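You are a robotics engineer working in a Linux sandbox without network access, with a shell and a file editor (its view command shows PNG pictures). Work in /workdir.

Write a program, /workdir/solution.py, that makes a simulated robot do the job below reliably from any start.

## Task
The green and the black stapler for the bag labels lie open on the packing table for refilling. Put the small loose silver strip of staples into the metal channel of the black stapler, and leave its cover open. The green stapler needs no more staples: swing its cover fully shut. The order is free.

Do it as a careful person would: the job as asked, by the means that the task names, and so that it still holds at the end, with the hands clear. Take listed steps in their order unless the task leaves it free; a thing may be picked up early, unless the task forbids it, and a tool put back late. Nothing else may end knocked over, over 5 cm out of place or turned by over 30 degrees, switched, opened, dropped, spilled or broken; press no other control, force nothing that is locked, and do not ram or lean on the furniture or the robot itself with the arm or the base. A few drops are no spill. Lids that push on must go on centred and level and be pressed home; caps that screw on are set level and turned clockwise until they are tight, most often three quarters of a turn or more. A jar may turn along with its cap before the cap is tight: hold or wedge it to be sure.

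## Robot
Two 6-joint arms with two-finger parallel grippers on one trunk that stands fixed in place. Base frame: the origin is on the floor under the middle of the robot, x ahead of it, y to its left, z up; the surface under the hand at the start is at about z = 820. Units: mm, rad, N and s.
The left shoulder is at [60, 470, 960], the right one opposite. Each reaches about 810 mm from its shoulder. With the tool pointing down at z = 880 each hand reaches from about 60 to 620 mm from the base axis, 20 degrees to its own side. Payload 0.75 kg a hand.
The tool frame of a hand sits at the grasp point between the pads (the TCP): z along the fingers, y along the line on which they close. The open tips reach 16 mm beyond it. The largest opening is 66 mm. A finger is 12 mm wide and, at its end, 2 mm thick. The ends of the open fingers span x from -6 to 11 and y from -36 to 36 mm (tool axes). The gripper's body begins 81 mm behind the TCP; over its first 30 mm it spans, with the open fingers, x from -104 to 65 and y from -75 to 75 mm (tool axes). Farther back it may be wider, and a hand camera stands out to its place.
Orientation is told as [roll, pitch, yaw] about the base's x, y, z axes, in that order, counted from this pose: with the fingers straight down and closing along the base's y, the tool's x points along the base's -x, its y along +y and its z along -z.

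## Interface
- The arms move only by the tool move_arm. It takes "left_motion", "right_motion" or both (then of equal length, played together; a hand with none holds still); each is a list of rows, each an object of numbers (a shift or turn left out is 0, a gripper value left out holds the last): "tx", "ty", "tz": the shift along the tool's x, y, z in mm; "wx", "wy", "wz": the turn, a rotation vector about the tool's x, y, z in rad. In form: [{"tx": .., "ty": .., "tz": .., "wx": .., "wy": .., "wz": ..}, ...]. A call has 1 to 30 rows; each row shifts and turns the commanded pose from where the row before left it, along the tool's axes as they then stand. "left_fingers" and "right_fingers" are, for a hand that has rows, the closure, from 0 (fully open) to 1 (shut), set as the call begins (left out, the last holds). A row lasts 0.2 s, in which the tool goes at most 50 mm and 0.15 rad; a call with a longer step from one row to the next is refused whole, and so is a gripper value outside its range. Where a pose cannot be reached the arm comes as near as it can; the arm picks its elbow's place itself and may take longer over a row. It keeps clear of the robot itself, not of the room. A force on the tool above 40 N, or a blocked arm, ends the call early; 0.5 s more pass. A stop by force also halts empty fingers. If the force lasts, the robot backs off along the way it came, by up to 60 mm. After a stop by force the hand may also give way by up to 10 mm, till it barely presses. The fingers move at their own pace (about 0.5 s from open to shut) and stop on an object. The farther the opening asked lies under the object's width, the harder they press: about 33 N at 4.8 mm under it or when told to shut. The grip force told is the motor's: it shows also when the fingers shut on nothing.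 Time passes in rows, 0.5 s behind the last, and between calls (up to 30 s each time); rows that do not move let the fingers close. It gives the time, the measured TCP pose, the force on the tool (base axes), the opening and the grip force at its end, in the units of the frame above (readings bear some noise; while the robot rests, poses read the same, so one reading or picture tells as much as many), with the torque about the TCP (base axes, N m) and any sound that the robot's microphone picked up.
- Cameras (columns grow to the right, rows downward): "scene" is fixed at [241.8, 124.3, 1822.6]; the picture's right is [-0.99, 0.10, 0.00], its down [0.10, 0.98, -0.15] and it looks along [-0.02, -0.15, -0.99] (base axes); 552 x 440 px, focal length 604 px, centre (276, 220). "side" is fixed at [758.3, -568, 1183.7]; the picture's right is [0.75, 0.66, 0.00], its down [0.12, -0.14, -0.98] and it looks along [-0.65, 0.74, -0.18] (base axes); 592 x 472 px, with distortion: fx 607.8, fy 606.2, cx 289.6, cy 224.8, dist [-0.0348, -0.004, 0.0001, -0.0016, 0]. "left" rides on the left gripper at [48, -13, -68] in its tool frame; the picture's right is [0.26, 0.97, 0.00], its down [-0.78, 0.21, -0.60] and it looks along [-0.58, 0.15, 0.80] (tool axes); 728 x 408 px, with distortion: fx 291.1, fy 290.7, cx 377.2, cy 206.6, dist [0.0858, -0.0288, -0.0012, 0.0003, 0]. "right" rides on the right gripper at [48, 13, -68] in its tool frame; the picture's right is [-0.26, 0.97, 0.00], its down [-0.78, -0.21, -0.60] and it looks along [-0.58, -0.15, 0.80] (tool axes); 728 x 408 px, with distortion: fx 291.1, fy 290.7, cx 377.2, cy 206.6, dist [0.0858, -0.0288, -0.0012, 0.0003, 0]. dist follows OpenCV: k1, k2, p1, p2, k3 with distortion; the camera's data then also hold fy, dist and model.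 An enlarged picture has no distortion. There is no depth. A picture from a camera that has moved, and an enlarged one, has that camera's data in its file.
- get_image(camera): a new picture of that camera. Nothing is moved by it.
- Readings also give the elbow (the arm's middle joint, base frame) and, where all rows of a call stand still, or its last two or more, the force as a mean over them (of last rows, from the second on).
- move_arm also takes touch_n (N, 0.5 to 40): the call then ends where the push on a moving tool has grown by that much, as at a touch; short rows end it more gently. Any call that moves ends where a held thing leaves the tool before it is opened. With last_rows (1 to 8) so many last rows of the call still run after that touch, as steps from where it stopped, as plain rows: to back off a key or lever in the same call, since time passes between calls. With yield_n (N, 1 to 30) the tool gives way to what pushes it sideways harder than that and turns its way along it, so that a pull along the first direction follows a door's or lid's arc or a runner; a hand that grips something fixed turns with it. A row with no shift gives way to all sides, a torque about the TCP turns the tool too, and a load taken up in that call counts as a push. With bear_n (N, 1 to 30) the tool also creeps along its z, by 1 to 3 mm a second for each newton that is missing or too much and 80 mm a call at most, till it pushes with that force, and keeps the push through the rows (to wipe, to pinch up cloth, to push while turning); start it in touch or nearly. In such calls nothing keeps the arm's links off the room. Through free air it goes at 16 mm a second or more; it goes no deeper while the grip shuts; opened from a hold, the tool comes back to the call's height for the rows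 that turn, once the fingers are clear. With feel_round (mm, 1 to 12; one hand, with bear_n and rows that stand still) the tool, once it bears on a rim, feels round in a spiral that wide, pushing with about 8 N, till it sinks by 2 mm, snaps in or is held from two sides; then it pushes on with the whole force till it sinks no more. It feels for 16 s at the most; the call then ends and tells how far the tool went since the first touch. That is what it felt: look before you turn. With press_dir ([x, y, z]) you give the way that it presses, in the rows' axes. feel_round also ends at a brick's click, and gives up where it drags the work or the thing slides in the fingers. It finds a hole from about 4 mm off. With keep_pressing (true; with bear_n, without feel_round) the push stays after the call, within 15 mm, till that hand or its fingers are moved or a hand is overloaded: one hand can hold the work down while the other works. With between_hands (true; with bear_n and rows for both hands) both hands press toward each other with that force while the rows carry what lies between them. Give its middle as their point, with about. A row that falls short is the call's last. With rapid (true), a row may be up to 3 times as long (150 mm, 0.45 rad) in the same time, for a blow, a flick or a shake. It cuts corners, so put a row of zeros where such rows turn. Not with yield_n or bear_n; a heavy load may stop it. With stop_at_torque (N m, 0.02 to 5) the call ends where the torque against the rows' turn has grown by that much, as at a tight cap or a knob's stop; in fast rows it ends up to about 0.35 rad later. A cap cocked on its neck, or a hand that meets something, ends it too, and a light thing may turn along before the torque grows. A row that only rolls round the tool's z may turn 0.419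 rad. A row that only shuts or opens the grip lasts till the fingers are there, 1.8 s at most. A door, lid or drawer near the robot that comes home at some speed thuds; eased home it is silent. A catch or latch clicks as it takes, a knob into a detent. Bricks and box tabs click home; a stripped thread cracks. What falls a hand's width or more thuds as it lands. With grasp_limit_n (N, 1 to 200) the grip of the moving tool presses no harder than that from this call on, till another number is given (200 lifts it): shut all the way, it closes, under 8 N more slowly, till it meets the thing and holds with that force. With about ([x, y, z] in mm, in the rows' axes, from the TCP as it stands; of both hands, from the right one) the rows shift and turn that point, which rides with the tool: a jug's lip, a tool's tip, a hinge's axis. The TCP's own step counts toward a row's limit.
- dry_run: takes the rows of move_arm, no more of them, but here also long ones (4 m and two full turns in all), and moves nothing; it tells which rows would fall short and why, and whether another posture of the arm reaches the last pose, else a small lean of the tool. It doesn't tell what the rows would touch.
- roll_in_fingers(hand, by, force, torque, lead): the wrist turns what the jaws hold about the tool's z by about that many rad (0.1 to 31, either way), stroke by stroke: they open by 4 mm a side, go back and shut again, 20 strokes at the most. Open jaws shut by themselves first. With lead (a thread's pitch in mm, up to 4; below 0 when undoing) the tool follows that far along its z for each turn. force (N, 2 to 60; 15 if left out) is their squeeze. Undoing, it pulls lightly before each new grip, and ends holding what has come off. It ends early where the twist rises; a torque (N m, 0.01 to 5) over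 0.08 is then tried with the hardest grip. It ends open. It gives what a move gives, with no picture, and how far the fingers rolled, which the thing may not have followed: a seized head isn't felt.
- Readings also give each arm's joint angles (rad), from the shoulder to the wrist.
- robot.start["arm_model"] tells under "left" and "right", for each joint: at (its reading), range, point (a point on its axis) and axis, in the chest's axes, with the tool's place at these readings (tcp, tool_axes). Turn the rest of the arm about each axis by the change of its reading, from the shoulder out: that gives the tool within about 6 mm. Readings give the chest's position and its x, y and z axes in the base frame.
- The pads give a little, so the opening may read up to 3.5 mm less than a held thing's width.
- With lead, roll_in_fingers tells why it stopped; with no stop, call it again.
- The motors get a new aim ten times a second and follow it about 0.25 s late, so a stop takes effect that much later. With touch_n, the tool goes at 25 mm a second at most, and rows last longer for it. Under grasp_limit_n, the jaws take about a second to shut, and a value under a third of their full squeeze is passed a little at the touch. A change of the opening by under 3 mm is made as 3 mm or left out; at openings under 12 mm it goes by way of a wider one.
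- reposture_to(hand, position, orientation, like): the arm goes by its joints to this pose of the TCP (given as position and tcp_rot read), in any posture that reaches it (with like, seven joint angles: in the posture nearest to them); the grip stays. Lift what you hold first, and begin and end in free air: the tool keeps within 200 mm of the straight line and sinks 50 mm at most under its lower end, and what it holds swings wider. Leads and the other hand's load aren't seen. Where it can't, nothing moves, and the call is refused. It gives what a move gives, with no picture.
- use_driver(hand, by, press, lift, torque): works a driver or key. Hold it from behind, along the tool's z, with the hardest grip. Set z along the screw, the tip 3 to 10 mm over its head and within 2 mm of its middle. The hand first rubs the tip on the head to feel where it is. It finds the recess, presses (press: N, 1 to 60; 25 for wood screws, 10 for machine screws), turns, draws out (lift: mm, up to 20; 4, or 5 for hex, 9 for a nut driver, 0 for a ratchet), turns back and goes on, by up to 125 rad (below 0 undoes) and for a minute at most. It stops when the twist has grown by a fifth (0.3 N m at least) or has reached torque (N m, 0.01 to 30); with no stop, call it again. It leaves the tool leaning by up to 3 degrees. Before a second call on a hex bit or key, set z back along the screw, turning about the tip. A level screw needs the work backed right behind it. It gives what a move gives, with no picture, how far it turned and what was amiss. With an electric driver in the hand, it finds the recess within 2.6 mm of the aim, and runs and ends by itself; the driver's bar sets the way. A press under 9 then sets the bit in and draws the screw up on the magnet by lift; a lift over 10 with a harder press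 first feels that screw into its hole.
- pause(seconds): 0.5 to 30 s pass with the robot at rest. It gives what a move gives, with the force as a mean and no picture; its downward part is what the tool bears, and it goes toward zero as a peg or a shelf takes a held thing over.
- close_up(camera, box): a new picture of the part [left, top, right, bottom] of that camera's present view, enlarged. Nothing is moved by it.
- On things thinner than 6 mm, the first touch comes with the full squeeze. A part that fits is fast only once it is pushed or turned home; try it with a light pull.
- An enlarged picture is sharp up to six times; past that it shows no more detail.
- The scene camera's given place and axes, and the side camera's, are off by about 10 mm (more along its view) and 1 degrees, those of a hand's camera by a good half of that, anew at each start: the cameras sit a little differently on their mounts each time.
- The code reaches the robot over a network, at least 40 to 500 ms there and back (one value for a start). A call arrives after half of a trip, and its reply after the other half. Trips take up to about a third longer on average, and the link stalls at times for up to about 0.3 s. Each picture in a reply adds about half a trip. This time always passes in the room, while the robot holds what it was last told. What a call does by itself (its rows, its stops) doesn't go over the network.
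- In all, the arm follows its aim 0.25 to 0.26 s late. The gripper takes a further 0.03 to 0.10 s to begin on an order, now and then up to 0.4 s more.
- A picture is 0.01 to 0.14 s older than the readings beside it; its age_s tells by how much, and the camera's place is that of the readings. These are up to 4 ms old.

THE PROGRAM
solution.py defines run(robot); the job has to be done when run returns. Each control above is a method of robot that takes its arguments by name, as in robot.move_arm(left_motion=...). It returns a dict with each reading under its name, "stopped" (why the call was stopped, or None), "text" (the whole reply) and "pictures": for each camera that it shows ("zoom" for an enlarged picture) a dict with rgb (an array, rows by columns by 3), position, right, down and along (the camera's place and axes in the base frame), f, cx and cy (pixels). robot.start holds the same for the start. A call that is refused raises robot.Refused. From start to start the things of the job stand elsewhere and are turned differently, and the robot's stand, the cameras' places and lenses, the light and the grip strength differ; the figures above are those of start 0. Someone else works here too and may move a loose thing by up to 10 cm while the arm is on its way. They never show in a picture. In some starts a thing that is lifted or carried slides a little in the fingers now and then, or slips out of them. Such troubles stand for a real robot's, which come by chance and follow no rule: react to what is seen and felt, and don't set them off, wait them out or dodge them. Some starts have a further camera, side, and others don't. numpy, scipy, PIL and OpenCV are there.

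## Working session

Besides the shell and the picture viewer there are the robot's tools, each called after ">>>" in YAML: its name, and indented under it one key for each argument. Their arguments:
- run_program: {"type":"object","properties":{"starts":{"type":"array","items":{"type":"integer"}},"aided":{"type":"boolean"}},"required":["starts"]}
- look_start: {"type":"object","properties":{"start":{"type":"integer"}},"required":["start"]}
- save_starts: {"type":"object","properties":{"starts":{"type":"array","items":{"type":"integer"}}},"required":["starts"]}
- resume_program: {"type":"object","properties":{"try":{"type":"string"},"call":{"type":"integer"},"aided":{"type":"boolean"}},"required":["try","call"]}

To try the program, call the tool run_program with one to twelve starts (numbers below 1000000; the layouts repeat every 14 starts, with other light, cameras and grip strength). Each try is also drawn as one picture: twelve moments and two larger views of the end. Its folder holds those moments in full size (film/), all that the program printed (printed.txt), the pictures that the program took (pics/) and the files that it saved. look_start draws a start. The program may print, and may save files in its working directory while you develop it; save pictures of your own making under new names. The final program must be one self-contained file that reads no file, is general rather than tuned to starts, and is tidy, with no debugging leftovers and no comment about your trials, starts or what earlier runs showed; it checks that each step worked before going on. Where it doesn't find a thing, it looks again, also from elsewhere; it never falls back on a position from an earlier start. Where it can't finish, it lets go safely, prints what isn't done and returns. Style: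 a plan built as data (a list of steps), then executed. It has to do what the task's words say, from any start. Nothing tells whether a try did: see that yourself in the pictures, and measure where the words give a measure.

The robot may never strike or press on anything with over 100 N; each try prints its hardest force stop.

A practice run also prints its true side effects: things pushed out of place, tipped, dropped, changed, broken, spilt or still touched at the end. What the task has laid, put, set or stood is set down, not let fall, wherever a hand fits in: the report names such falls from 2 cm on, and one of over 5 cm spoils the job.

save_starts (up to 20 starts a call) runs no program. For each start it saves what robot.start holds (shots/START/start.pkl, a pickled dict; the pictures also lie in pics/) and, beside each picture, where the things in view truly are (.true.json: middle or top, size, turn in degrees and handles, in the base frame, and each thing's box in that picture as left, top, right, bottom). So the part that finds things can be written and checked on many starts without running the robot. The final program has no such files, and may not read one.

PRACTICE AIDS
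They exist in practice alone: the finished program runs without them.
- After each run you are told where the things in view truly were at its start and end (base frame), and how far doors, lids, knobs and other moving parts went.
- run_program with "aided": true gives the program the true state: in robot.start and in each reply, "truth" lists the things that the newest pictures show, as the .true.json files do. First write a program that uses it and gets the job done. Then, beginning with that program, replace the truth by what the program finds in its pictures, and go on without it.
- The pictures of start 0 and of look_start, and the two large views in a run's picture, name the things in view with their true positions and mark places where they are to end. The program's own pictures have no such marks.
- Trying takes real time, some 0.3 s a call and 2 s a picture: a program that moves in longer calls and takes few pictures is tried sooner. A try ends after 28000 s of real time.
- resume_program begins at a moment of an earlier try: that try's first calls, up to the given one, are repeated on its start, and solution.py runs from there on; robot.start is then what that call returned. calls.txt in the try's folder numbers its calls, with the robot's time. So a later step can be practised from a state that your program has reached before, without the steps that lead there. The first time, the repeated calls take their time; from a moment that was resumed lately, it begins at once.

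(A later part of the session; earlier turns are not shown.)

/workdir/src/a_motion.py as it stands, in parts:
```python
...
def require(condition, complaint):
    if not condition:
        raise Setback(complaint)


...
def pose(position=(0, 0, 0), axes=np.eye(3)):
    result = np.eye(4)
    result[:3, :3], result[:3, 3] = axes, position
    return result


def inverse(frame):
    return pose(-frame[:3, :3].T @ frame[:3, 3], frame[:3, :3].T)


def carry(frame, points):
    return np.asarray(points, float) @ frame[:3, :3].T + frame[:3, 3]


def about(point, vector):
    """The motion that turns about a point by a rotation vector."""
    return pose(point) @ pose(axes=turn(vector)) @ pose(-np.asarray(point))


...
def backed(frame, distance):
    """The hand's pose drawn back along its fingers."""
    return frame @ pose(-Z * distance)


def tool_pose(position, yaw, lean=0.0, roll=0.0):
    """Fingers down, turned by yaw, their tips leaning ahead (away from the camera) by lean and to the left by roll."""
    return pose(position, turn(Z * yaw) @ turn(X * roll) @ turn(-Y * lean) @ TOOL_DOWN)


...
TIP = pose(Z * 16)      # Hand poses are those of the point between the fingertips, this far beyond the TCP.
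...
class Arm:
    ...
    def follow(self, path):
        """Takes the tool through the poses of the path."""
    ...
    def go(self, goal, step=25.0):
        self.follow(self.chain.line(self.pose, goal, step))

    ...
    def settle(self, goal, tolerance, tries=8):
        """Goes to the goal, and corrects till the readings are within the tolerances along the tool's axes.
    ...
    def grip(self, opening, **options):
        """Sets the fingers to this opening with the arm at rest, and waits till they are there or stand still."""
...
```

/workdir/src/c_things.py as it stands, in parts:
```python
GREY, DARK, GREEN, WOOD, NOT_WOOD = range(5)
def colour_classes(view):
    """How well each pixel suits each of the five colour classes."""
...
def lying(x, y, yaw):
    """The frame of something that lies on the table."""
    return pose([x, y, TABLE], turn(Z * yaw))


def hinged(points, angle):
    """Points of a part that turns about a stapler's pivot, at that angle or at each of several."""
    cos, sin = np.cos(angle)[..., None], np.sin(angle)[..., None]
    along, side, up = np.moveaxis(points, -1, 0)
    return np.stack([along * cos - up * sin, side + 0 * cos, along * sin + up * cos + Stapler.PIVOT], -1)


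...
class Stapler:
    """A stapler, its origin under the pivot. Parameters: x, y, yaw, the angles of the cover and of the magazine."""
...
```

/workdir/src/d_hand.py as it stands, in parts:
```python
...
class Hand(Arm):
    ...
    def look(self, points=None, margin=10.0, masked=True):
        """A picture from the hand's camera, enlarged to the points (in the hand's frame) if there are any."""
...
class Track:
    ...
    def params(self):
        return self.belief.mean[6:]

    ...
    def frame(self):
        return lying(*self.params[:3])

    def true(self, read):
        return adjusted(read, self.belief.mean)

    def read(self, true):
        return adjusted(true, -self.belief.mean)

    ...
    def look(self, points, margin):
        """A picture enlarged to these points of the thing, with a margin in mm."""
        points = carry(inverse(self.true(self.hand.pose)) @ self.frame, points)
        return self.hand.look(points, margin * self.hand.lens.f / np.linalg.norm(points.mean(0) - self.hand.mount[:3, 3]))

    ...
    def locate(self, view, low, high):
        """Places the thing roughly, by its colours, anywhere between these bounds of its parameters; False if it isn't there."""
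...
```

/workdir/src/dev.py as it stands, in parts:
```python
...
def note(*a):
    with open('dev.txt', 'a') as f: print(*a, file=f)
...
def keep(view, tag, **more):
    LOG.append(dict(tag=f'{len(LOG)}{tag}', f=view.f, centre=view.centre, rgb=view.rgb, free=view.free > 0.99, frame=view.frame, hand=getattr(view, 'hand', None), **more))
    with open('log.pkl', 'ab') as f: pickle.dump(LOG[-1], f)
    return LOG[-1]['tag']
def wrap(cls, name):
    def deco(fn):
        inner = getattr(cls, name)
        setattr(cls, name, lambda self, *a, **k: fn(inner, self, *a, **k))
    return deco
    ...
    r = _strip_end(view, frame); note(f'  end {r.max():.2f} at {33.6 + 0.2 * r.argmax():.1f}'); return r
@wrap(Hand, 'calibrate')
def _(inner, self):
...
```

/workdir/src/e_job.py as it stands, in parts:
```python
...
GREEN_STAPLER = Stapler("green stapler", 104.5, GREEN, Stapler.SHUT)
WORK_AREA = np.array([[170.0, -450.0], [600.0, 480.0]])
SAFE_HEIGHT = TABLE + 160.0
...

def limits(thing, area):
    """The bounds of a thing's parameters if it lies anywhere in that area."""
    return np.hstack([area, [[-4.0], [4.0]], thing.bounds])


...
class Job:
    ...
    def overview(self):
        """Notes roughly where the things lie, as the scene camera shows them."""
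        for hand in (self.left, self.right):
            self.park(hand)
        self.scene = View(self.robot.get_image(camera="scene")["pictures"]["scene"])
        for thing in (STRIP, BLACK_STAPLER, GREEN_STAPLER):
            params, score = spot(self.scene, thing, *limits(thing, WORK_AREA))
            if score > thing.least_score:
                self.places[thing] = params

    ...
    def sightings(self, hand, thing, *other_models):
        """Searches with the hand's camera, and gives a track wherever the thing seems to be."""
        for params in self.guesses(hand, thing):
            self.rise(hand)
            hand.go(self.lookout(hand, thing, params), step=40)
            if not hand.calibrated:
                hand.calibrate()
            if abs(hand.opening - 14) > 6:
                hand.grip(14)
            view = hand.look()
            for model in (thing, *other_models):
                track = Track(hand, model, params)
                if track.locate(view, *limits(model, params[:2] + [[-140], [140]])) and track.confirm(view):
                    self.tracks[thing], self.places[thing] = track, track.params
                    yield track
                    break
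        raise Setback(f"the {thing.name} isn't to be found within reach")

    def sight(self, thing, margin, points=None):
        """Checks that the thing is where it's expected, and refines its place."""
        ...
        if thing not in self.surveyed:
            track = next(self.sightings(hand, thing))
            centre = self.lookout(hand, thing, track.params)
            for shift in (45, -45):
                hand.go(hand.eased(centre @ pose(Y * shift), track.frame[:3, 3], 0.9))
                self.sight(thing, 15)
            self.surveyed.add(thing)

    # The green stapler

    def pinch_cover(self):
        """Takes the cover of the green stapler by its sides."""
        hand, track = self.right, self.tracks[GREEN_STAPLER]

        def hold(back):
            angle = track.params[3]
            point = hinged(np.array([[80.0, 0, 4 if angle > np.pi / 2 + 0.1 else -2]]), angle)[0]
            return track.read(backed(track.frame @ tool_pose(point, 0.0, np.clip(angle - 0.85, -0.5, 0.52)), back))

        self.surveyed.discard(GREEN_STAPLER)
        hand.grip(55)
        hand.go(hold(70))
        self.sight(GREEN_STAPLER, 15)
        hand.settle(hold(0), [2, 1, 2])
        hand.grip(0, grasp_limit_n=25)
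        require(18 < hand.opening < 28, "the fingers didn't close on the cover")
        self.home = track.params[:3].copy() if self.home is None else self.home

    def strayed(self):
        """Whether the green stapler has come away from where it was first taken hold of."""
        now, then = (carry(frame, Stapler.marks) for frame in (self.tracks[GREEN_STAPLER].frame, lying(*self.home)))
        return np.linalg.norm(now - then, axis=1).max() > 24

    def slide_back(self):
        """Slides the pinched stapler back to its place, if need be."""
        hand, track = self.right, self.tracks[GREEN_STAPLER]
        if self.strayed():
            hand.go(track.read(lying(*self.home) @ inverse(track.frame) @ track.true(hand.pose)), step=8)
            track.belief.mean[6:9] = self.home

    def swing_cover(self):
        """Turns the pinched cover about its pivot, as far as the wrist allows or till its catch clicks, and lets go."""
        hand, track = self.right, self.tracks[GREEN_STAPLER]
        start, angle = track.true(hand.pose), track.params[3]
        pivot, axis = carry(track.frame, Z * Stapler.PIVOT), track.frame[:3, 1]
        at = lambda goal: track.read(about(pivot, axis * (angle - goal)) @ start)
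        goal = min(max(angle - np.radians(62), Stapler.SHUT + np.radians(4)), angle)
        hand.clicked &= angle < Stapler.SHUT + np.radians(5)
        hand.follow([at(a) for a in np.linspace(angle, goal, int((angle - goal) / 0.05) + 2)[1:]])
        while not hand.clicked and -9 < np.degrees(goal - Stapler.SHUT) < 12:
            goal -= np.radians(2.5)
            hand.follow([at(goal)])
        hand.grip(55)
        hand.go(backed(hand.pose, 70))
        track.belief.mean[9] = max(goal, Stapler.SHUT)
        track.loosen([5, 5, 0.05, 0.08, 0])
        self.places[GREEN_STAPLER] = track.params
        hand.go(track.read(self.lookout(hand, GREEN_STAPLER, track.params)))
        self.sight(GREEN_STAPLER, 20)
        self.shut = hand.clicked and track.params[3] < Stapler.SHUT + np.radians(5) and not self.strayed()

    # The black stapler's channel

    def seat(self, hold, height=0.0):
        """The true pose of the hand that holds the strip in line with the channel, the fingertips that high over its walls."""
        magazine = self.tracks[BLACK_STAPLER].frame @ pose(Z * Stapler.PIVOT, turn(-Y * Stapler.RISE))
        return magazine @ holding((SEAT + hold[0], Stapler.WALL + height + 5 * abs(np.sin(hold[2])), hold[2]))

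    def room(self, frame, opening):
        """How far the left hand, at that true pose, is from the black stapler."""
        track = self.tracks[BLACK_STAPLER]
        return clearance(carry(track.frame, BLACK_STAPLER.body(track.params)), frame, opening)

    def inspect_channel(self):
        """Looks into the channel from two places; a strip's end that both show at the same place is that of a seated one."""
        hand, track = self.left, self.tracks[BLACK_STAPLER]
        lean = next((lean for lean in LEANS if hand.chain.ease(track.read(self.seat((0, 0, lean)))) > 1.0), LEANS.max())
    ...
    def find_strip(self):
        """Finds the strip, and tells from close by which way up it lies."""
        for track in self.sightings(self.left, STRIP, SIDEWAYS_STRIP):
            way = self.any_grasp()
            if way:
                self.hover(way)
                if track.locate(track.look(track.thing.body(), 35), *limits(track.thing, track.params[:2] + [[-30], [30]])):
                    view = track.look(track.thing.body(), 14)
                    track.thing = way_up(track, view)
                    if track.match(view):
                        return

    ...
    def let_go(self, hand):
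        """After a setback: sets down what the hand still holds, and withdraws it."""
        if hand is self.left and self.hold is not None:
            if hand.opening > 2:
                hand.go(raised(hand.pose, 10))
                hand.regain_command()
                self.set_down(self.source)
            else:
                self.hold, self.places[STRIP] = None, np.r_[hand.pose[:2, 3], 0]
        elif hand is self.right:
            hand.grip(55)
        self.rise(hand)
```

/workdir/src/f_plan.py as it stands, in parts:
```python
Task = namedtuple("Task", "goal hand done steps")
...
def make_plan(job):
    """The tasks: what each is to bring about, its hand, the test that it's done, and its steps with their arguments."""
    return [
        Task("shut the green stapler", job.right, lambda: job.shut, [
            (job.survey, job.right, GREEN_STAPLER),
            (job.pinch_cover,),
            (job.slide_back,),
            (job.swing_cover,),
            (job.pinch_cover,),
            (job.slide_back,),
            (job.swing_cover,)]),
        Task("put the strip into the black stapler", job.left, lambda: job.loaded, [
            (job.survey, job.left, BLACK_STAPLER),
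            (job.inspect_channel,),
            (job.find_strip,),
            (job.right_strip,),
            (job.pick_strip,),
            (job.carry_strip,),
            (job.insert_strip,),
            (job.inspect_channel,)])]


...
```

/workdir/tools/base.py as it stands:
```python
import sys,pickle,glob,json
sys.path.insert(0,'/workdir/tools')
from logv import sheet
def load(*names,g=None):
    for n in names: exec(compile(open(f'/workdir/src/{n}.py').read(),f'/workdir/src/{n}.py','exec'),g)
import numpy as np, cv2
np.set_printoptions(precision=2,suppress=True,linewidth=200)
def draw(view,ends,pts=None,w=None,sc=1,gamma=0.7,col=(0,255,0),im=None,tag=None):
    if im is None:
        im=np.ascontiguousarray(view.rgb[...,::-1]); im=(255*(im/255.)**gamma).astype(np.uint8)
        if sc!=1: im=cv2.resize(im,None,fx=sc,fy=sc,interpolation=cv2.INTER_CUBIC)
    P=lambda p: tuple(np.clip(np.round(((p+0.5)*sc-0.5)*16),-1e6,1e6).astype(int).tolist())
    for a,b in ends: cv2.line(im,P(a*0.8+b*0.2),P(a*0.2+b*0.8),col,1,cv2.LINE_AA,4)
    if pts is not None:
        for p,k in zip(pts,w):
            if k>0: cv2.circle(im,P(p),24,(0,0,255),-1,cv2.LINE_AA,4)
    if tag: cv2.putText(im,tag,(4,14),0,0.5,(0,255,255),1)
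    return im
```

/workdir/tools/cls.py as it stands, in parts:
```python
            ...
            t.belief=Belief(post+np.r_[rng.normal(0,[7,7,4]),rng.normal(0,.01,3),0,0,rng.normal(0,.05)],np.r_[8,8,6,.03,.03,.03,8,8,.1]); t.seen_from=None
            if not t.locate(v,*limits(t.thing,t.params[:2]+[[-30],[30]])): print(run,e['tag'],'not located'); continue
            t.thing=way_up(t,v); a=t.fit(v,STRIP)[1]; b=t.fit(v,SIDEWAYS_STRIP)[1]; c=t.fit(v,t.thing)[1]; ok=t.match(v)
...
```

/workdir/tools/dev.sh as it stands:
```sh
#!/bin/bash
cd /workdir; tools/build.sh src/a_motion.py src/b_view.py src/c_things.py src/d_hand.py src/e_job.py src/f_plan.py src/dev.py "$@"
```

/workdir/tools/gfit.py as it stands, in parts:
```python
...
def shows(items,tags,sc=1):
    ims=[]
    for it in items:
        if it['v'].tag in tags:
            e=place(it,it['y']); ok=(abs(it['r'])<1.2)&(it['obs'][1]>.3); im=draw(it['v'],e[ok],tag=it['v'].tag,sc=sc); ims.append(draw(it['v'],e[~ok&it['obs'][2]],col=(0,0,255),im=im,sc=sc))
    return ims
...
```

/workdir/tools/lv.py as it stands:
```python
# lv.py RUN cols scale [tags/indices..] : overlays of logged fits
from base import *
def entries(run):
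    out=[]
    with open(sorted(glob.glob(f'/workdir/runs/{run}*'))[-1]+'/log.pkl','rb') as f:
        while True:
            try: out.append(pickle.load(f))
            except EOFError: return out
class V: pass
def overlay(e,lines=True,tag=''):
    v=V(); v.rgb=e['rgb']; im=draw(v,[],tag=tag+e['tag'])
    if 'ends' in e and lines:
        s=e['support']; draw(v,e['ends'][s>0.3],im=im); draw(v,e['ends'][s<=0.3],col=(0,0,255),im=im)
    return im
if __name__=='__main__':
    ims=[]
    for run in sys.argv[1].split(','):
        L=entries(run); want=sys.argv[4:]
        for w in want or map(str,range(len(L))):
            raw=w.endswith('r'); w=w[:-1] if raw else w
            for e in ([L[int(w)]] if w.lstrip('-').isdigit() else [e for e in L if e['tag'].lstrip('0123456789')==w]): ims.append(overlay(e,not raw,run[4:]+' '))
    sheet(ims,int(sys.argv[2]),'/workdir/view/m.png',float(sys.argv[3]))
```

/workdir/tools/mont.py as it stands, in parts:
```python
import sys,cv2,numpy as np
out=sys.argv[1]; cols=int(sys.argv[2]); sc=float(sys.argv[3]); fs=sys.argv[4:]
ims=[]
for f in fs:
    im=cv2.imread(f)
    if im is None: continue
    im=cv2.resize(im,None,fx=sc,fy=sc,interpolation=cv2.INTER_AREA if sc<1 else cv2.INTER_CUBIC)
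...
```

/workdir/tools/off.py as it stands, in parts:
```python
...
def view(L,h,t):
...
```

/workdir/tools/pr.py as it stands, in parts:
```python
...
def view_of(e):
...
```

```bash
cd /workdir; for s in 35 36 38; do echo == $s; grep -v "^>\|spot\|calib" runs/027_start$s/dev.txt | cut -c1-135; done; ls runs/027_start35/film
```

```text
== 35
  0g ok 0.74 z1.0 tip=[ 44.4 -12.4 196.2] d=[-12.7   2.7  -1.1] e=-1.1 [-3.3 -1.5 -0.6] p=[ 363. -232.] [-47.2 133.5  14. ]
  1g ok 0.94 z3.0 tip=[-48.3 -20.9 192.9] d=[-9.2 10.4 -5.2] e=-5.8 [-4.  -1.5  3.1] p=[ 358. -238.] [-44.  137.4  13.9]
  2g ok 0.81 z2.4 tip=[ 35.6 -10.6 187.5] d=[-4.1 -0.  -2. ] e=-7.8 [-4.4 -0.6  3.1] p=[ 358. -238.] [-44.  137.3  13.9]
  3g ok 0.64 z2.8 tip=[-91.  -14.2 143. ] d=[  6.9 -12.4  12.2] e=4.4 [-2.2 -2.8  3.2] p=[ 358. -238.] [-44.1 137.1  13.9]
  pinched 22.6 22.5 
  4g FAIL 0.33 z2.9 tip=[  5.4 -25.7 197. ] d=[0. 0. 0.] e=4.4 [-2.2 -2.8  3.2] p=[ 358. -238.] [-44.1  75.1  13.9]
SETBACK swing_cover the green stapler isn't where it was
  5g ok 0.92 z1.0 tip=[-87.5 -49.8 201.7] d=[-1.  -1.6 -0.7] e=3.7 [-1.9 -3.6  3.2] p=[ 441. -282.] [-42.8 135.3  14.1]
  6g ok 0.75 z2.7 tip=[-26.2 -10.2 215.2] d=[-1.8  1.9  2.7] e=6.7 [-2.9 -2.2  3.2] p=[ 440. -285.] [-43.6 139.2  14.1]
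  7g ok 0.72 z2.3 tip=[ 60.6   5.5 207.5] d=[-1.9  4.1 -6.8] e=-0.1 [-3.7 -1.5  1.2] p=[ 438. -287.] [-44.6 138.2  14. ]
  8g ok 0.61 z2.4 tip=[-110.5   13.8  136. ] d=[-11.9  15.6   5.7] e=5.6 [-5.2 -3.1  4. ] p=[ 439. -287.] [-44.5 138.3  14. ]
  pinched 22.9 22.7 strayed
  9g ok 0.79 z3.1 tip=[ 35.9  -3.2 193.1] d=[ 14.5   5.2 -13.9] e=-8.3 [-5.1 -0.8  2.8] p=[ 356. -237.] [-42.8  68.3  14. ]
  10g ok 0.95 z2.6 tip=[ 12.    8.3 163.8] d=[4.7 7.8 6. ] e=-2.3 [-4.  -1.5  2.8] p=[ 356. -237.] [-42.8  68.3  14. ]
  pinched 22.9 22.7 
    ! t=103.6 p=[ 389.1 -305.1  870.7] F=12 op=22.9 elbow=1.81 lag=[-6 -5 -4  8  5 -6]  heard: click
  11g ok 0.91 z3.5 tip=[ 38.2  -4.  201.9] d=[17.9  4.7 -7.6] e=-9.9 [-4.5  0.1  2. ] p=[ 355. -236.] [-42.4  20.   14. ]
== 36
  0g ok 0.76 z1.0 tip=[-22.2 -18.9 196.3] d=[ 2.7  1.7 -1.1] e=-1.1 [ 0.8  0.2 -0.1] p=[ 377. -259.] [-41.6 132.   14. ]
  1g ok 0.95 z2.9 tip=[-51.9 -28.9 204. ] d=[ 2.2 -9.   1.8] e=1.3 [ 4.5  0.9 -0.6] p=[ 381. -250.] [-42.3 137.   14. ]
  2g ok 0.86 z2.4 tip=[ 35.9 -11.4 197.4] d=[-0.1  4.5 -3.3] e=-2.1 [ 4.1 -0.4 -2.8] p=[ 381. -253.] [-44.4 137.   13.9]
  3g ok 0.76 z2.6 tip=[-103.3   -7.4  127. ] d=[-5.6 -7.  -4.1] e=-6.1 [ 5.8  1.3 -1.9] p=[ 381. -253.] [-44.4 137.   13.9]
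  pinched 23.1 22.7 
  4g ok 0.90 z3.0 tip=[-20.1 -18.4 202.6] d=[-9.9 -4.6  1.8] e=-4.3 [ 4.3 -0.6 -1. ] p=[ 383. -253.] [-45.2  80.7  13.7]
  5g ok 0.98 z2.4 tip=[-20.5  -3.  150.7] d=[-0.2 -1.8 -4.5] e=-8.8 [6.  0.9 0. ] p=[ 383. -253.] [-45.2  80.6  13.7]
  pinched 22.8 22.6 
    ! t=74.0 p=[ 457.1 -308.9  878.7] F=16 op=22.8 elbow=1.44 lag=[ 0 -4 -8  3 -1 -2]  heard: click
  6g ok 0.96 z3.6 tip=[-14.9 -29.7 201.3] d=[ -3.5 -15.2  -0.9] e=-9.7 [ 5.4 -1.7  0.3] p=[ 384. -252.] [-45.3  18.5  13.7]
== 38
  0g ok 0.89 z1.0 tip=[ -4.5 -33.4 191.4] d=[-6.  -6.7 -6. ] e=-6.0 [-0.1 -3.  -0.1] p=[ 395. -254.] [-44.9 144.4  14. ]
  1g ok 0.94 z2.7 tip=[-24.7 -16.7 208.6] d=[14.2  1.6  0.5] e=-2.5 [ 2.2  2.  -0.1] p=[ 379. -246.] [-45.7 137.7  13.9]
  2g ok 0.90 z2.3 tip=[ 63.4  -5.2 207.3] d=[-0.3 -0.6 -1.6] e=-4.1 [2.4 1.8 0.4] p=[ 379. -246.] [-45.3 137.3  13.9]
  3g ok 0.86 z2.5 tip=[-102.2   -1.4  132.2] d=[-4.6 -0.9  1.8] e=-2.3 [1.8 2.4 0. ] p=[ 379. -246.] [-45.3 137.6  13.9]
  pinched 23.0 25.6 
  4g ok 0.83 z3.1 tip=[  6.7 -21.7 210.1] d=[ 1.4 -8.5 -3.6] e=-5.9 [2.2 2.  1.1] p=[ 380. -246.] [-46.1  79.3  13.8]
  5g ok 0.97 z2.4 tip=[-17.3  -1.5 155.9] d=[ 1.1 -1.6 -1.1] e=-7.0 [3.  3.1 0.6] p=[ 380. -246.] [-46.1  79.3  13.8]
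  pinched 22.8 25.3 
    ! t=68.5 p=[ 439.5 -292.8  873.7] F=17 op=22.8 elbow=1.58 lag=[-2 -5 -8  2  1 -3]  heard: click
  6g ok 0.98 z3.5 tip=[ 14.7 -14.3 208. ] d=[ 9.5 -0.9 -4.1] e=-11.1 [1.9 3.4 1.8] p=[ 379. -245.] [-47.9  20.2  13.8]
00_0s.png
01_6s.png
02_12s.png
03_26s.png
04_39s.png
05_53s.png
06_58s.png
07_73s.png
08_87s.png
09_98s.png
10_104s.png
11_115s.png
```

```bash
cd /workdir; sed -n 15,32p runs/027_start35/calls.txt | tr '\n' ';'; python3 -c "
from PIL import Image
for f in ['03_26s','04_39s']: print(Image.open('runs/027_start35/film/'+f+'.png').size)"; python3 tools/mont.py view/m.png 2 1.0 runs/027_start35/film/03_26s.png runs/027_start35/film/04_39s.png
```

```text
15 18.6 s close_up;16 20.1 s move_arm;17 25.5 s move_arm;18 25.6 s close_up;19 27.9 s move_arm;20 29.3 s move_arm;21 30.7 s move_arm;22 32.0 s move_arm;23 33.0 s pause;24 38.7 s move_arm;25 39.5 s move_arm;26 41.2 s move_arm;27 46.5 s move_arm;28 46.6 s close_up;29 47.6 s move_arm;30 48.8 s move_arm;31 50.1 s move_arm;32 50.2 s close_up;(640, 400)
(640, 400)
```

View /workdir/view/m.png

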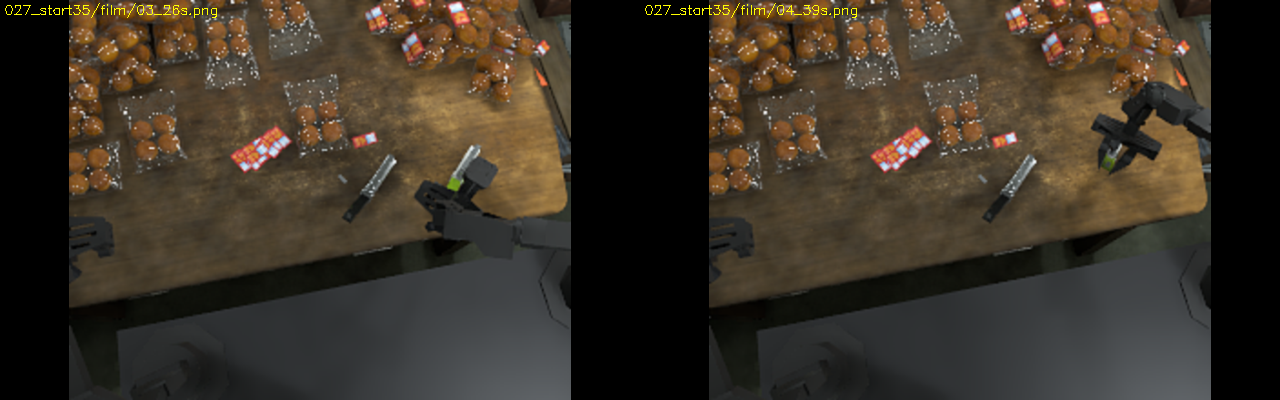

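```bash
cd /workdir; cat > src/t_swing.py <<'E'
_plan = make_plan
def make_plan(job):
    t = _plan(job)[0]; return [t._replace(steps=t.steps[:4], done=lambda: getattr(job, 'swung', False))]
@wrap(Job, 'swing_cover')
def _(inner, self):
    hand = self.right; follow = hand.follow
    def pic():
        note('  ', keep(hand.look(masked=False), 'p', mount=hand.mount, opening=hand.opening), hand.opening, hand.reply['right_contact_force'], hand.reply['right_wrist_torque'], hand.pose[:3, 3])
    def spy(path):
        del hand.follow; pic()
        for k in range(0, len(path), 5):
            follow(path[k:k + 5]); pic()
    hand.follow = spy; self.swung = True
    inner(self)
E
tools/dev.sh src/t_swing.py
```

```text
(no output)
```

>>> run_program:
  starts: [35]

```text
start 35: the program ran to its end; ended at 56 s after 40 calls; force stops 0; side effects: green stapler was pushed out of place; picture: runs/028_start35/film.png
truly, at the start (base frame, mm): staple strip middle [438.0, 27.0, 822.0], turned 31.0 degrees; black stapler staple channel top [432.0, -72.0, 848.0], turned -45.0 degrees; green stapler cover middle [350.0, -220.0, 865.0], turned to 125.0 degrees (shut 4.0, open 125.0); green stapler magazine middle [415.0, -285.0, 843.0], turned to 14.0 degrees (shut 14.0, open 0.0); green stapler middle [412.0, -282.0, 835.0], turned -45.0 degrees; sweet bun middle [603.0, 500.0, 839.0]; sweet bun middle [547.0, 619.0, 839.0]; sweet bun middle [610.0, 442.0, 839.0]; black stapler magazine middle [422.0, -62.0, 845.0], turned to 14.0 degrees (shut 14.0, open 0.0); black stapler middle [419.0, -59.0, 835.0], turned -45.0 degrees; sweet bun middle [547.0, 676.0, 839.0]; sweet bun middle [604.0, 620.0, 839.0]; black stapler cover middle [345.0, 15.0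, 872.0], turned to 125.0 degrees (shut 4.0, open 125.0); paper label middle [536.0, 268.0, 820.0], its own corners [[502.0, 265.0, 820.0], [517.0, 239.0, 820.0], [570.0, 270.0, 820.0], [555.0, 296.0, 820.0]], 100% lying open; sweet bun middle [659.0, 505.0, 838.0]; open film bag middle [664.0, 477.0, 835.0]
truly, at the end (base frame, mm): staple strip middle [438.0, 27.0, 822.0], turned 31.0 degrees; black stapler staple channel top [432.0, -72.0, 848.0], turned -45.0 degrees; green stapler cover middle [385.0, -279.0, 876.0], turned to 109.0 degrees (shut 4.0, open 125.0); green stapler magazine middle [447.0, -336.0, 843.0], turned to 14.0 degrees (shut 14.0, open 0.0); green stapler middle [444.0, -333.0, 835.0], turned -43.0 degrees; sweet bun middle [547.0, 619.0, 839.0]; sweet bun middle [547.0, 676.0, 839.0]; sweet bun middle [603.0, 500.0, 839.0]; sweet bun middle [610.0, 442.0, 839.0]; open film bag middle [577.0, 677.0, 835.0]; label drawer middle [462.0, 560.0, 725.0], slid to 0.0 (shut 0.0, open 300.0); sweet bun middle [604.0, 620.0, 839.0]; labelled bun bag middle [638.0, -422.0, 856.0], turned -120.0 degrees
truly, parts that move: green stapler cover turns from 4 (shut) to 125 (open) degrees: 125 at the start, 104 to 125 on the way, 109 at the end; green stapler magazine turns from 14 (shut) to 0 (open) degrees: 14 at the start, 14 to 14 on the way, 14 at the end; black stapler magazine turns from 14 (shut) to 0 (open) degrees: 14 at the start, 14 to 14 on the way, 14 at the end; black stapler cover turns from 4 (shut) to 125 (open) degrees: 125 at the start, 125 to 125 on the way, 125 at the end; label drawer slides from 0 (shut) to 300 (open) mm: 0 at the start, 0 to 0 on the way, 0 at the end; staple drawer slides from 0 (shut) to 300 (open) mm: 0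 at the start, 0 to 0 on the way, 0 at the end
<lambda>: the green stapler isn't where it was
Done: shut the green stapler
```

```bash
cd /workdir; cut -c1-150 runs/028_start35/dev.txt | tail -14; cd tools; python3 lv.py 028_start35 3 0.62 p
```

```text
  1g ok 0.91 z2.7 tip=[-27.3  -3.9 204.4] d=[-3.1  9.4 -1.8] e=-4.0 [-4.1 -0.8  2.6] p=[ 373. -239.] [-44.6 136.6  13.9]
  2g ok 0.85 z2.2 tip=[ 56.    3.7 203.8] d=[-5.2 -1.1 -0.8] e=-4.8 [-4.4 -0.1  2.8] p=[ 374. -240.] [-44.2 136.6  13.9]
> pinch_cover 2.9 18.1
  3g ok 0.78 z2.5 tip=[-91.    7.8 140.9] d=[6.5 9.  8.8] e=4.0 [-2.6 -2.4  3.8] p=[ 374. -240.] [-44.1 136.6  13.8]
> swing_cover 2.9 32.8
   4p 22.9 [-0.3, -2.6, 0.4] [-0.1, -0.02, -0.01] [ 321.8 -202.6  887.6]
   5p 22.9 [7.7, 11.4, 2.2] [-0.56, 0.07, -0.04] [ 334.2 -211.1  906.4]
   6p 22.9 [-0.4, 2.0, -3.3] [0.13, -0.39, 0.01] [ 346.  -223.1  915.6]
   7p 22.9 [-11.5, -2.9, 5.7] [-0.02, -0.49, -0.05] [ 358.6 -235.7  917.3]
   8p 22.9 [-12.2, -0.8, 3.0] [-0.04, -0.6, -0.11] [ 373.  -249.6  915.9]
   9p 22.9 [-9.5, 0.7, 4.6] [-0.13, -0.43, -0.21] [ 378.1 -256.1  913.3]
  10g FAIL 0.51 z3.1 tip=[ 22.1  -8.3 207.5] d=[0. 0. 0.] e=4.0 [-2.6 -2.4  3.8] p=[ 374. -240.] [-44.1  74.6  13.8]
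SETBACK swing_cover the green stapler isn't where it was
> let_go 2.9 52.2
```

View /workdir/view/m.png

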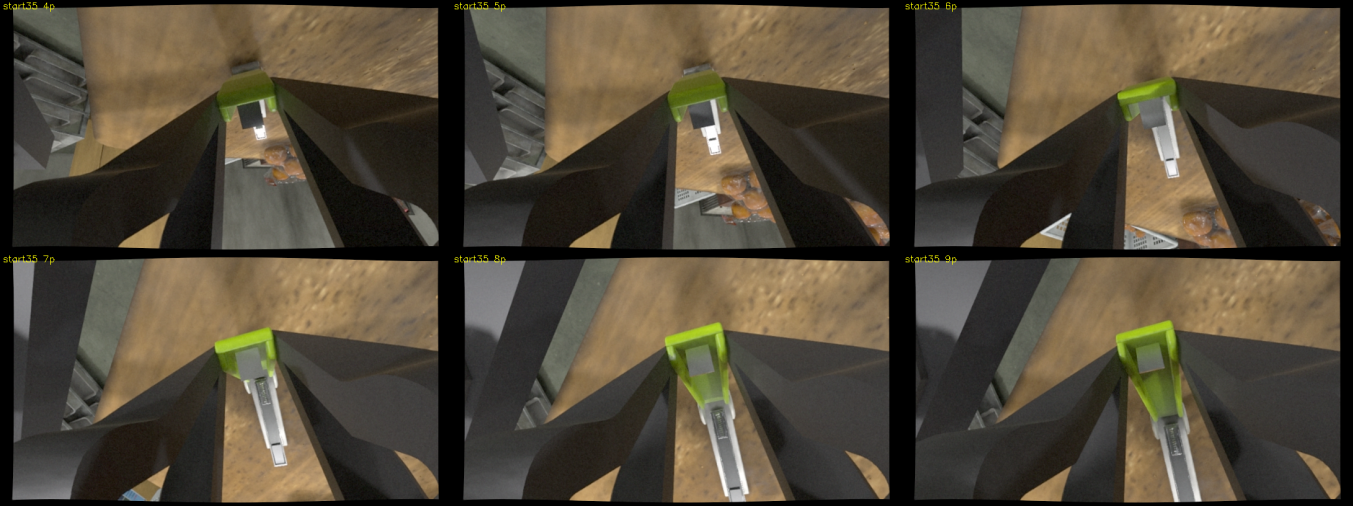

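```bash
cd /workdir; python3 - <<'E'
p='src/e_job.py'; s=open(p).read()
old=s[s.index("    # The green stapler\n"):s.index("    # The black stapler's channel")]
new='''    # The green stapler

    def pinch_cover(self):
        """Takes the cover of the green stapler by its sides, with the whole length of the pads."""
        hand, track = self.right, self.tracks[GREEN_STAPLER]

        def hold(back):
            angle = track.params[3]
            pads = tool_pose(hinged(np.array([[76.0, 0, 5]]), angle)[0], 0.0, np.clip(angle - 0.85, -0.5, 0.52))
            return track.read(backed(track.frame @ pads @ TIP, back))

        home = Home(hand.pose, track.belief)
        hand.grip(55)
        hand.go(hold(85))
        self.sight(GREEN_STAPLER, 15)
        hand.settle(hold(0), [2, 1, 2])
        hand.grip(0, grasp_limit_n=25)
        require(18 < hand.opening < 28, "the fingers didn't close on the cover")
        self.home = self.home or home

    def strayed(self):
        """How far the green stapler lies from where it was first taken hold of."""
        now, then = (carry(lying(*belief.mean[6:9]), Stapler.marks) for belief in (self.tracks[GREEN_STAPLER].belief, self.home.belief))
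        return np.linalg.norm(now - then, axis=1).max()

    def slide_back(self):
        """Slides the pinched stapler back to its place, if need be."""
        hand, track, place = self.right, self.tracks[GREEN_STAPLER], self.home.belief.mean[6:9]
        if self.strayed() > 12:
            hand.go(track.read(lying(*place) @ inverse(track.frame) @ track.true(hand.pose)), step=8)
            track.belief.mean[6:9] = place

    def swing_cover(self):
        """Turns the pinched cover about its pivot till its catch clicks, the wrist is at its end or it slips, and lets go."""
        hand, track = self.right, self.tracks[GREEN_STAPLER]
        start, angle = track.true(hand.pose), track.params[3]
        pivot, axis = carry(track.frame, Z * Stapler.PIVOT), track.frame[:3, 1]
        goals = np.arange(angle, max(angle - np.radians(62), Stapler.SHUT + np.radians(3)), -0.05)
        stages = [goals[first:first + 5] for first in range(1, len(goals), 5)]
        last = goals[-1] if len(goals) else angle
        if last < Stapler.SHUT + np.radians(12):
            stages += [[goal] for goal in np.arange(last - 0.04, Stapler.SHUT - np.radians(11), -0.04)]
        hand.clicked &= angle < Stapler.SHUT + np.radians(5)
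        before = hand.look(masked=False)
        for stage in stages:
            if hand.clicked or (len(stage) > 1 and likeness(before, hand.look(masked=False)) < 0.5):
                break
            hand.follow([track.read(about(pivot, axis * (angle - goal)) @ start) for goal in stage])
        hand.grip(55)
        hand.go(backed(hand.pose, 85))

    def review_cover(self):
        """Looks at the green stapler from the same pose as before, so that the hand's error is the same and a shift shows."""
        hand, track = self.right, self.tracks[GREEN_STAPLER]
        hand.go(self.home.view)
        track.belief, track.seen_from = self.home.belief, None
        require(track.locate(hand.look(), *limits(GREEN_STAPLER, track.params, 140)), "the green stapler isn't in sight")
        self.sight(GREEN_STAPLER, 20)
        self.shut = hand.clicked and track.params[3] < Stapler.SHUT + np.radians(5) and self.strayed() < 30

'''
s=s.replace(old,new)
s=s.replace('''def limits(thing, area):
    """The bounds of a thing's parameters if it lies anywhere in that area."""
    return np.hstack([area, [[-4.0], [4.0]], thing.bounds])
''','''Home = namedtuple("Home", "view belief")


def limits(thing, middle, reach):
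    """The bounds of a thing's parameters if it lies within that reach of a place, turned any way."""
    return np.hstack([middle[:2] + np.outer([-1, 1], reach), [[-4.0], [4.0]], thing.bounds])


def likeness(one, other):
    """How well the green in two pictures coincides, from 0 to 1."""
    greens = [colour_classes(view)[..., GREEN] * (view.free > 0.99) for view in (one, other)]
    return np.minimum(*greens).sum() / max(np.maximum(*greens).sum(), 1)
''')
s=s.replace("WORK_AREA = np.array([[170.0, -450.0], [600.0, 480.0]])","WORK_AREA = np.array([[385.0, 15.0], [215.0, 465.0]])       # Its middle, and how far it reaches from there.")
s=s.replace("limits(thing, WORK_AREA)","limits(thing, *WORK_AREA)")
s=s.replace("limits(model, params[:2] + [[-140], [140]])","limits(model, params, 140)")
s=s.replace("limits(track.thing, track.params[:2] + [[-30], [30]])","limits(track.thing, track.params, 30)")
s=s.replace("""        elif hand is self.right:
            hand.grip(55)
""","""        elif hand is self.right:
            self.surveyed.discard(GREEN_STAPLER)
            hand.grip(55)
""")
open(p,'w').write(s)
p='src/f_plan.py'; s=open(p).read()
old=s[s.index("            (job.survey, job.right"):s.index('        Task("put the strip')]
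s=s.replace(old,"""            (job.survey, job.right, GREEN_STAPLER),
            *2 * [(job.pinch_cover,),
                  (job.slide_back,),
                  (job.swing_cover,),
                  (job.review_cover,)]]),
""")
open(p,'w').write(s)
p='src/dev.py'; s=open(p).read()
s=s.replace("@wrap(Hand, 'calibrate')","""_likeness = likeness
def likeness(one, other):
    r = _likeness(one, other); note(f'  likeness {r:.2f}', keep(other, 'p')); return r
@wrap(Job, 'review_cover')
def _(inner, self):
    inner(self); note(f'  strayed {self.strayed():.0f}', self.tracks[GREEN_STAPLER].params[:2] - self.home.belief.mean[6:8])
@wrap(Hand, 'calibrate')""")
open(p,'w').write(s)
E
sed -i 's/limits(t.thing,t.params\[:2\]+\[\[-30\],\[30\]\])/limits(t.thing,t.params,30)/' tools/cls.py
cat > src/t_gonly.py <<'E'
_plan = make_plan
def make_plan(job): return _plan(job)[:1]
E
tools/dev.sh src/t_gonly.py
cd tools; python3 - <<'E'
from pr import *
L=[view_of(e) for e in entries('028_start35') if e['tag'].endswith('p')]
print([round(float(likeness(L[0],v)),2) for v in L])
E
```

```text
[1.0, 0.65, 0.59, 0.5, 0.35, 0.31]
```

```bash
cd /workdir; sed -i 's/hand.look(masked=False)) < 0.5)/hand.look(masked=False)) < 0.3)/' src/e_job.py; tools/dev.sh src/t_gonly.py
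```

```text
(no output)
```

>>> run_program:
  starts: [35,36]

```text
start 35: the program ran to its end; ended at 140 s after 94 calls; force stops 0; side effects: none; picture: runs/029_start35/film.png
truly, at the start (base frame, mm): staple strip middle [438.0, 27.0, 822.0], turned 31.0 degrees; black stapler staple channel top [432.0, -72.0, 848.0], turned -45.0 degrees; green stapler cover middle [350.0, -220.0, 865.0], turned to 125.0 degrees (shut 4.0, open 125.0); green stapler magazine middle [415.0, -285.0, 843.0], turned to 14.0 degrees (shut 14.0, open 0.0); green stapler middle [412.0, -282.0, 835.0], turned -45.0 degrees; sweet bun middle [603.0, 500.0, 839.0]; sweet bun middle [547.0, 619.0, 839.0]; sweet bun middle [610.0, 442.0, 839.0]; black stapler magazine middle [422.0, -62.0, 845.0], turned to 14.0 degrees (shut 14.0, open 0.0); black stapler middle [419.0, -59.0, 835.0], turned -45.0 degrees; sweet bun middle [547.0, 676.0, 839.0]; sweet bun middle [604.0, 620.0, 839.0]; black stapler cover middle [345.0, 15.0, 872.0], turned to 125.0 degrees (shut 4.0, open 125.0); paper label middle [536.0, 268.0, 820.0], its own corners [[502.0, 265.0, 820.0], [517.0, 239.0, 820.0], [570.0, 270.0, 820.0], [555.0, 296.0, 820.0]], 100% lying open; sweet bun middle [659.0, 505.0, 838.0]; open film bag middle [664.0, 477.0, 835.0]
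truly, at the end (base frame, mm): staple strip middle [438.0, 27.0, 822.0], turned 31.0 degrees; black stapler staple channel top [432.0, -72.0, 848.0], turned -45.0 degrees; green stapler cover middle [411.0, -280.0, 863.0], turned to 4.5 degrees (shut 4.0, open 125.0); green stapler magazine middle [415.0, -284.0, 843.0], turned to 14.0 degrees (shut 14.0, open 0.0); sweet bun middle [547.0, 619.0, 839.0]; green stapler middle [412.0, -281.0, 835.0], turned -45.0 degrees; sweet bun middle [547.0, 676.0, 839.0]; sweet bun middle [603.0, 500.0, 839.0]; sweet bun middle [610.0, 442.0, 839.0]; open film bag middle [577.0, 677.0, 835.0]; label drawer middle [462.0, 560.0, 725.0], slid to 0.0 (shut 0.0, open 300.0); sweet bun middle [604.0, 620.0, 839.0]; labelled bun bag middle [638.0, -422.0, 856.0], turned -120.0 degrees
truly, parts that move: green stapler cover turns from 4 (shut) to 125 (open) degrees: 125 at the start, 4.3 to 125 on the way, 4.5 at the end; green stapler magazine turns from 14 (shut) to 0 (open) degrees: 14 at the start, 10.8 to 14 on the way, 14 at the end; black stapler magazine turns from 14 (shut) to 0 (open) degrees: 14 at the start, 14 to 14 on the way, 14 at the end; black stapler cover turns from 4 (shut) to 125 (open) degrees: 125 at the start, 125 to 125 on the way, 125 at the end; label drawer slides from 0 (shut) to 300 (open) mm: 0 at the start, 0 to 0 on the way, 0 at the end; staple drawer slides from 0 (shut) to 300 (open) mm: 0 at the start, 0 to 0 on the way, 0 at the end
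Done: shut the green stapler

start 36: the program ran to its end; ended at 165 s after 94 calls; force stops 0; side effects: none; picture: runs/029_start36/film.png
truly, at the start (base frame, mm): staple strip middle [314.0, 198.0, 822.0], turned 78.0 degrees; black stapler staple channel top [432.0, -72.0, 848.0], turned -45.0 degrees; green stapler cover middle [350.0, -220.0, 865.0], turned to 125.0 degrees (shut 4.0, open 125.0); green stapler magazine middle [415.0, -285.0, 843.0], turned to 14.0 degrees (shut 14.0, open 0.0); green stapler middle [412.0, -282.0, 835.0], turned -45.0 degrees; black stapler magazine middle [422.0, -62.0, 845.0], turned to 14.0 degrees (shut 14.0, open 0.0); black stapler cover middle [345.0, 15.0, 872.0], turned to 125.0 degrees (shut 4.0, open 125.0); black stapler middle [419.0, -59.0, 835.0], turned -45.0 degrees; sweet bun middle [547.0, 619.0, 839.0]; sweet bun middle [603.0, 500.0, 839.0]; sweet bun middle [610.0, 442.0, 839.0]
truly, at the end (base frame, mm): staple strip middle [314.0, 198.0, 822.0], turned 78.0 degrees; black stapler staple channel top [432.0, -72.0, 848.0], turned -45.0 degrees; green stapler cover middle [413.0, -283.0, 863.0], turned to 4.5 degrees (shut 4.0, open 125.0); green stapler magazine middle [417.0, -287.0, 843.0], turned to 14.0 degrees (shut 14.0, open 0.0); sweet bun middle [547.0, 619.0, 839.0]; green stapler middle [414.0, -284.0, 835.0], turned -45.0 degrees; sweet bun middle [547.0, 676.0, 839.0]; sweet bun middle [603.0, 500.0, 839.0]; open film bag middle [577.0, 677.0, 835.0]; label drawer middle [462.0, 560.0, 725.0], slid to 0.0 (shut 0.0, open 300.0); sweet bun middle [610.0, 442.0, 839.0]; sweet bun middle [604.0, 620.0, 839.0]; labelled bun bag middle [638.0, -422.0,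 856.0], turned -120.0 degrees
truly, parts that move: green stapler cover turns from 4 (shut) to 125 (open) degrees: 125 at the start, 4.5 to 125 on the way, 4.5 at the end; green stapler magazine turns from 14 (shut) to 0 (open) degrees: 14 at the start, 14 to 14 on the way, 14 at the end; black stapler magazine turns from 14 (shut) to 0 (open) degrees: 14 at the start, 14 to 14 on the way, 14 at the end; black stapler cover turns from 4 (shut) to 125 (open) degrees: 125 at the start, 125 to 125 on the way, 125 at the end; label drawer slides from 0 (shut) to 300 (open) mm: 0 at the start, 0 to 0 on the way, 0 at the end; staple drawer slides from 0 (shut) to 300 (open) mm: 0 at the start, 0 to 0 on the way, 0 at the end
<lambda>: the green stapler isn't where it was
<lambda>: the green stapler isn't where it was
Done: shut the green stapler
```

```bash
cd /workdir; for s in 35 36; do echo == $s; grep -v "^>\|spot\|calib" runs/029_start$s/dev.txt | cut -c1-135 | awk '/likeness/{printf "%s ", $2; next} {print}'; done; cd tools; python3 lv.py 029_start35 5 0.4 p
```

```text
== 35
  0g ok 0.84 z1.0 tip=[ 28.5 -20.6 191.5] d=[-10.2   3.8  -4.5] e=-4.5 [-3.3 -0.9 -0.7] p=[ 379. -237.] [-48.1 138.7  14. ]
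  1g ok 0.89 z2.7 tip=[-26.7  -4.8 204.5] d=[-3.1  8.7 -1.7] e=-3.9 [-4.1 -0.8  2.6] p=[ 374. -240.] [-44.5 136.7  13.9]
  2g ok 0.87 z2.1 tip=[ 56.6   2.3 203.8] d=[-5.2 -1.5 -0.2] e=-4.1 [-4.4 -0.2  3.1] p=[ 373. -240.] [-43.9 136.5  13.9]
  3g ok 0.77 z2.5 tip=[-86.5   7.8 135.9] d=[7.2 8.3 8. ] e=3.9 [-2.5 -2.6  4.1] p=[ 374. -240.] [-43.8 136.6  13.8]
0.83 0.72 0.53 0.30   8g ok 0.94 z2.3 tip=[ 16.2  12.5 202. ] d=[ 2.9  5.1 -0.6] e=-4.6 [-4.3 -0.1  3.2] p=[ 395. -277.] [-41.8 122.1  14. ]
  strayed 43 [ 21.3 -37.3]
  9g ok 0.90 z2.5 tip=[-76.4   8.8 146.2] d=[3.3 9.4 7. ] e=2.3 [-3.7 -2.2  4.3] p=[ 395. -277.] [-41.7 122.   13.9]
0.89 0.82 0.76 0.68     ! t=76.8 p=[ 392.2 -260.3  909.9] F=32 op=22.9 elbow=1.72 lag=[  7  56   8 -32   1   1]  
  14g ok 0.66 z3.3 tip=[ 51.6   6.  193.7] d=[ 3.8  1.9 -1.1] e=-5.2 [-4.1  0.   3.3] p=[ 373. -246.] [-43.2  74.1  14. ]
  strayed 6 [-0.3 -6.2]
  15g ok 1.00 z2.2 tip=[-12.6   6.3 155. ] d=[4.6 7.2 6.4] e=1.2 [-2.8 -1.2  3.6] p=[ 373. -246.] [-43.2  74.1  14. ]
0.92 0.86 0.80     ! t=105.2 p=[ 406.4 -289.6  862.5] F=13 op=22.9 elbow=1.76 lag=[ -3   3 -14   2   7  -2]  heard: click
  19g ok 0.94 z3.6 tip=[ 71.8  17.9 202.6] d=[ 2.1  4.2 -0.1] e=-4.2 [-4.5 -0.2  3. ] p=[ 351. -244.] [-41.6  24.2  14. ]
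  strayed 23 [-22.8  -3.8]
  20g ok 0.95 z2.3 tip=[ 88.3   0.7 112.6] d=[-7.9 -0.6 -1.4] e=-5.6 [-3.8  0.3  4.9] p=[ 350. -243.] [-41.3  22.   14.1]
  21g ok 0.93 z3.8 tip=[ 56.5   2.7 205. ] d=[ 0.5  4.7 -0.2] e=-4.2 [-4.4 -0.3  3.1] p=[ 373. -239.] [-44.4  23.2  14. ]
  strayed 1 [-0.1  1. ]
== 36
  0g ok 0.89 z1.0 tip=[-24.8 -29.2 194.7] d=[  6.7 -10.9  -2.2] e=-2.2 [ 3.8 -0.9  0. ] p=[ 386. -253.] [-41.7 139.6  14. ]
  1g ok 0.96 z2.8 tip=[-46.9 -26.  204.3] d=[ 6.7 -5.7  1.6] e=0.5 [ 4.3  0.6 -0.8] p=[ 383. -252.] [-42.5 137.3  13.9]
  2g ok 0.82 z2.4 tip=[ 40.9  -7.9 197.4] d=[ 0.3  3.9 -2.7] e=-2.1 [ 4.  -0.6 -2.8] p=[ 383. -254.] [-44.3 137.2  13.9]
  3g ok 0.80 z2.6 tip=[-101.3   -4.8  120.9] d=[-6.  -5.7 -5.2] e=-7.3 [ 5.2  1.7 -1.9] p=[ 384. -254.] [-44.4 137.7  13.7]
0.83 0.73 0.71 0.66   8g FAIL 0.49 z2.8 tip=[ 36.8 -20.9 197.7] d=[0. 0. 0.] e=-2.1 [ 4.  -0.6 -2.8] p=[ 401. -246.] [-54.1  83.1  14. ]
  9g ok 0.90 z1.0 tip=[-15.9 -21.  203.8] d=[ 0.4 -5.7  9.3] e=2.0 [ 5.   2.6 -2.1] p=[ 391. -254.] [-46.1  83.8  14.1]
  10g ok 0.85 z3.1 tip=[-61.4 -30.9 200. ] d=[ -8.1 -11.1   1.1] e=-1.6 [ 4.3  0.  -3.1] p=[ 401. -257.] [-47.6  84.2  13.7]
  11g ok 0.81 z3.2 tip=[ 27.6 -12.1 196.6] d=[ 1.8  2.6 -3. ] e=-4.6 [ 3.7 -0.6 -3.8] p=[ 400. -258.] [-48.3  84.2  13.7]
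  12g ok 0.91 z2.2 tip=[-33.9  -6.2 147.7] d=[-0.8 -5.4 -4.8] e=-9.3 [ 5.9  0.6 -1.2] p=[ 400. -258.] [-48.4  84.1  13.7]
0.92 0.89 0.87 0.85     ! t=105.3 p=[ 428.9 -291.2  869.2] F=16 op=22.8 elbow=1.54 lag=[  1   0 -13  -3   3   3]  heard: click
  17g FAIL 0.40 z3.7 tip=[ 58.8  16.6 198.6] d=[0. 0. 0.] e=-2.1 [ 4.  -0.6 -2.8] p=[ 459. -316.] [135.9  18.5  14. ]
  18g ok 0.98 z1.0 tip=[ -4.5 -28.9 192.5] d=[ 0.1 -4.7  1. ] e=-8.3 [ 6.1  0.  -1.2] p=[ 389. -240.] [-45.7  17.4  14. ]
  19g ok 0.98 z3.5 tip=[-64.3 -27.9 192.3] d=[-9.6 -7.7  0.4] e=-8.5 [ 5.  -1.5 -2.3] p=[ 398. -245.] [-46.9  18.5  14. ]
  20g ok 0.93 z3.5 tip=[ 28.   -9.4 194.4] d=[3.4 3.4 1. ] e=-7.4 [ 5.1 -1.3 -2.7] p=[ 396. -245.] [-47.7  18.8  14. ]
  21g ok 0.98 z2.2 tip=[104.4   4.7 106.4] d=[ 1.   4.7 -0.3] e=-7.7 [ 4.   0.6 -4.4] p=[ 396. -245.] [-47.7  18.8  14. ]
  22g ok 0.72 z3.7 tip=[ 38.5  -8.5 200.2] d=[-4.8  3.1 -0.2] e=-2.3 [ 4.  -0.6 -2.9] p=[ 383. -254.] [-44.9  21.   14. ]
  strayed 1 [0.2 0. ]
```

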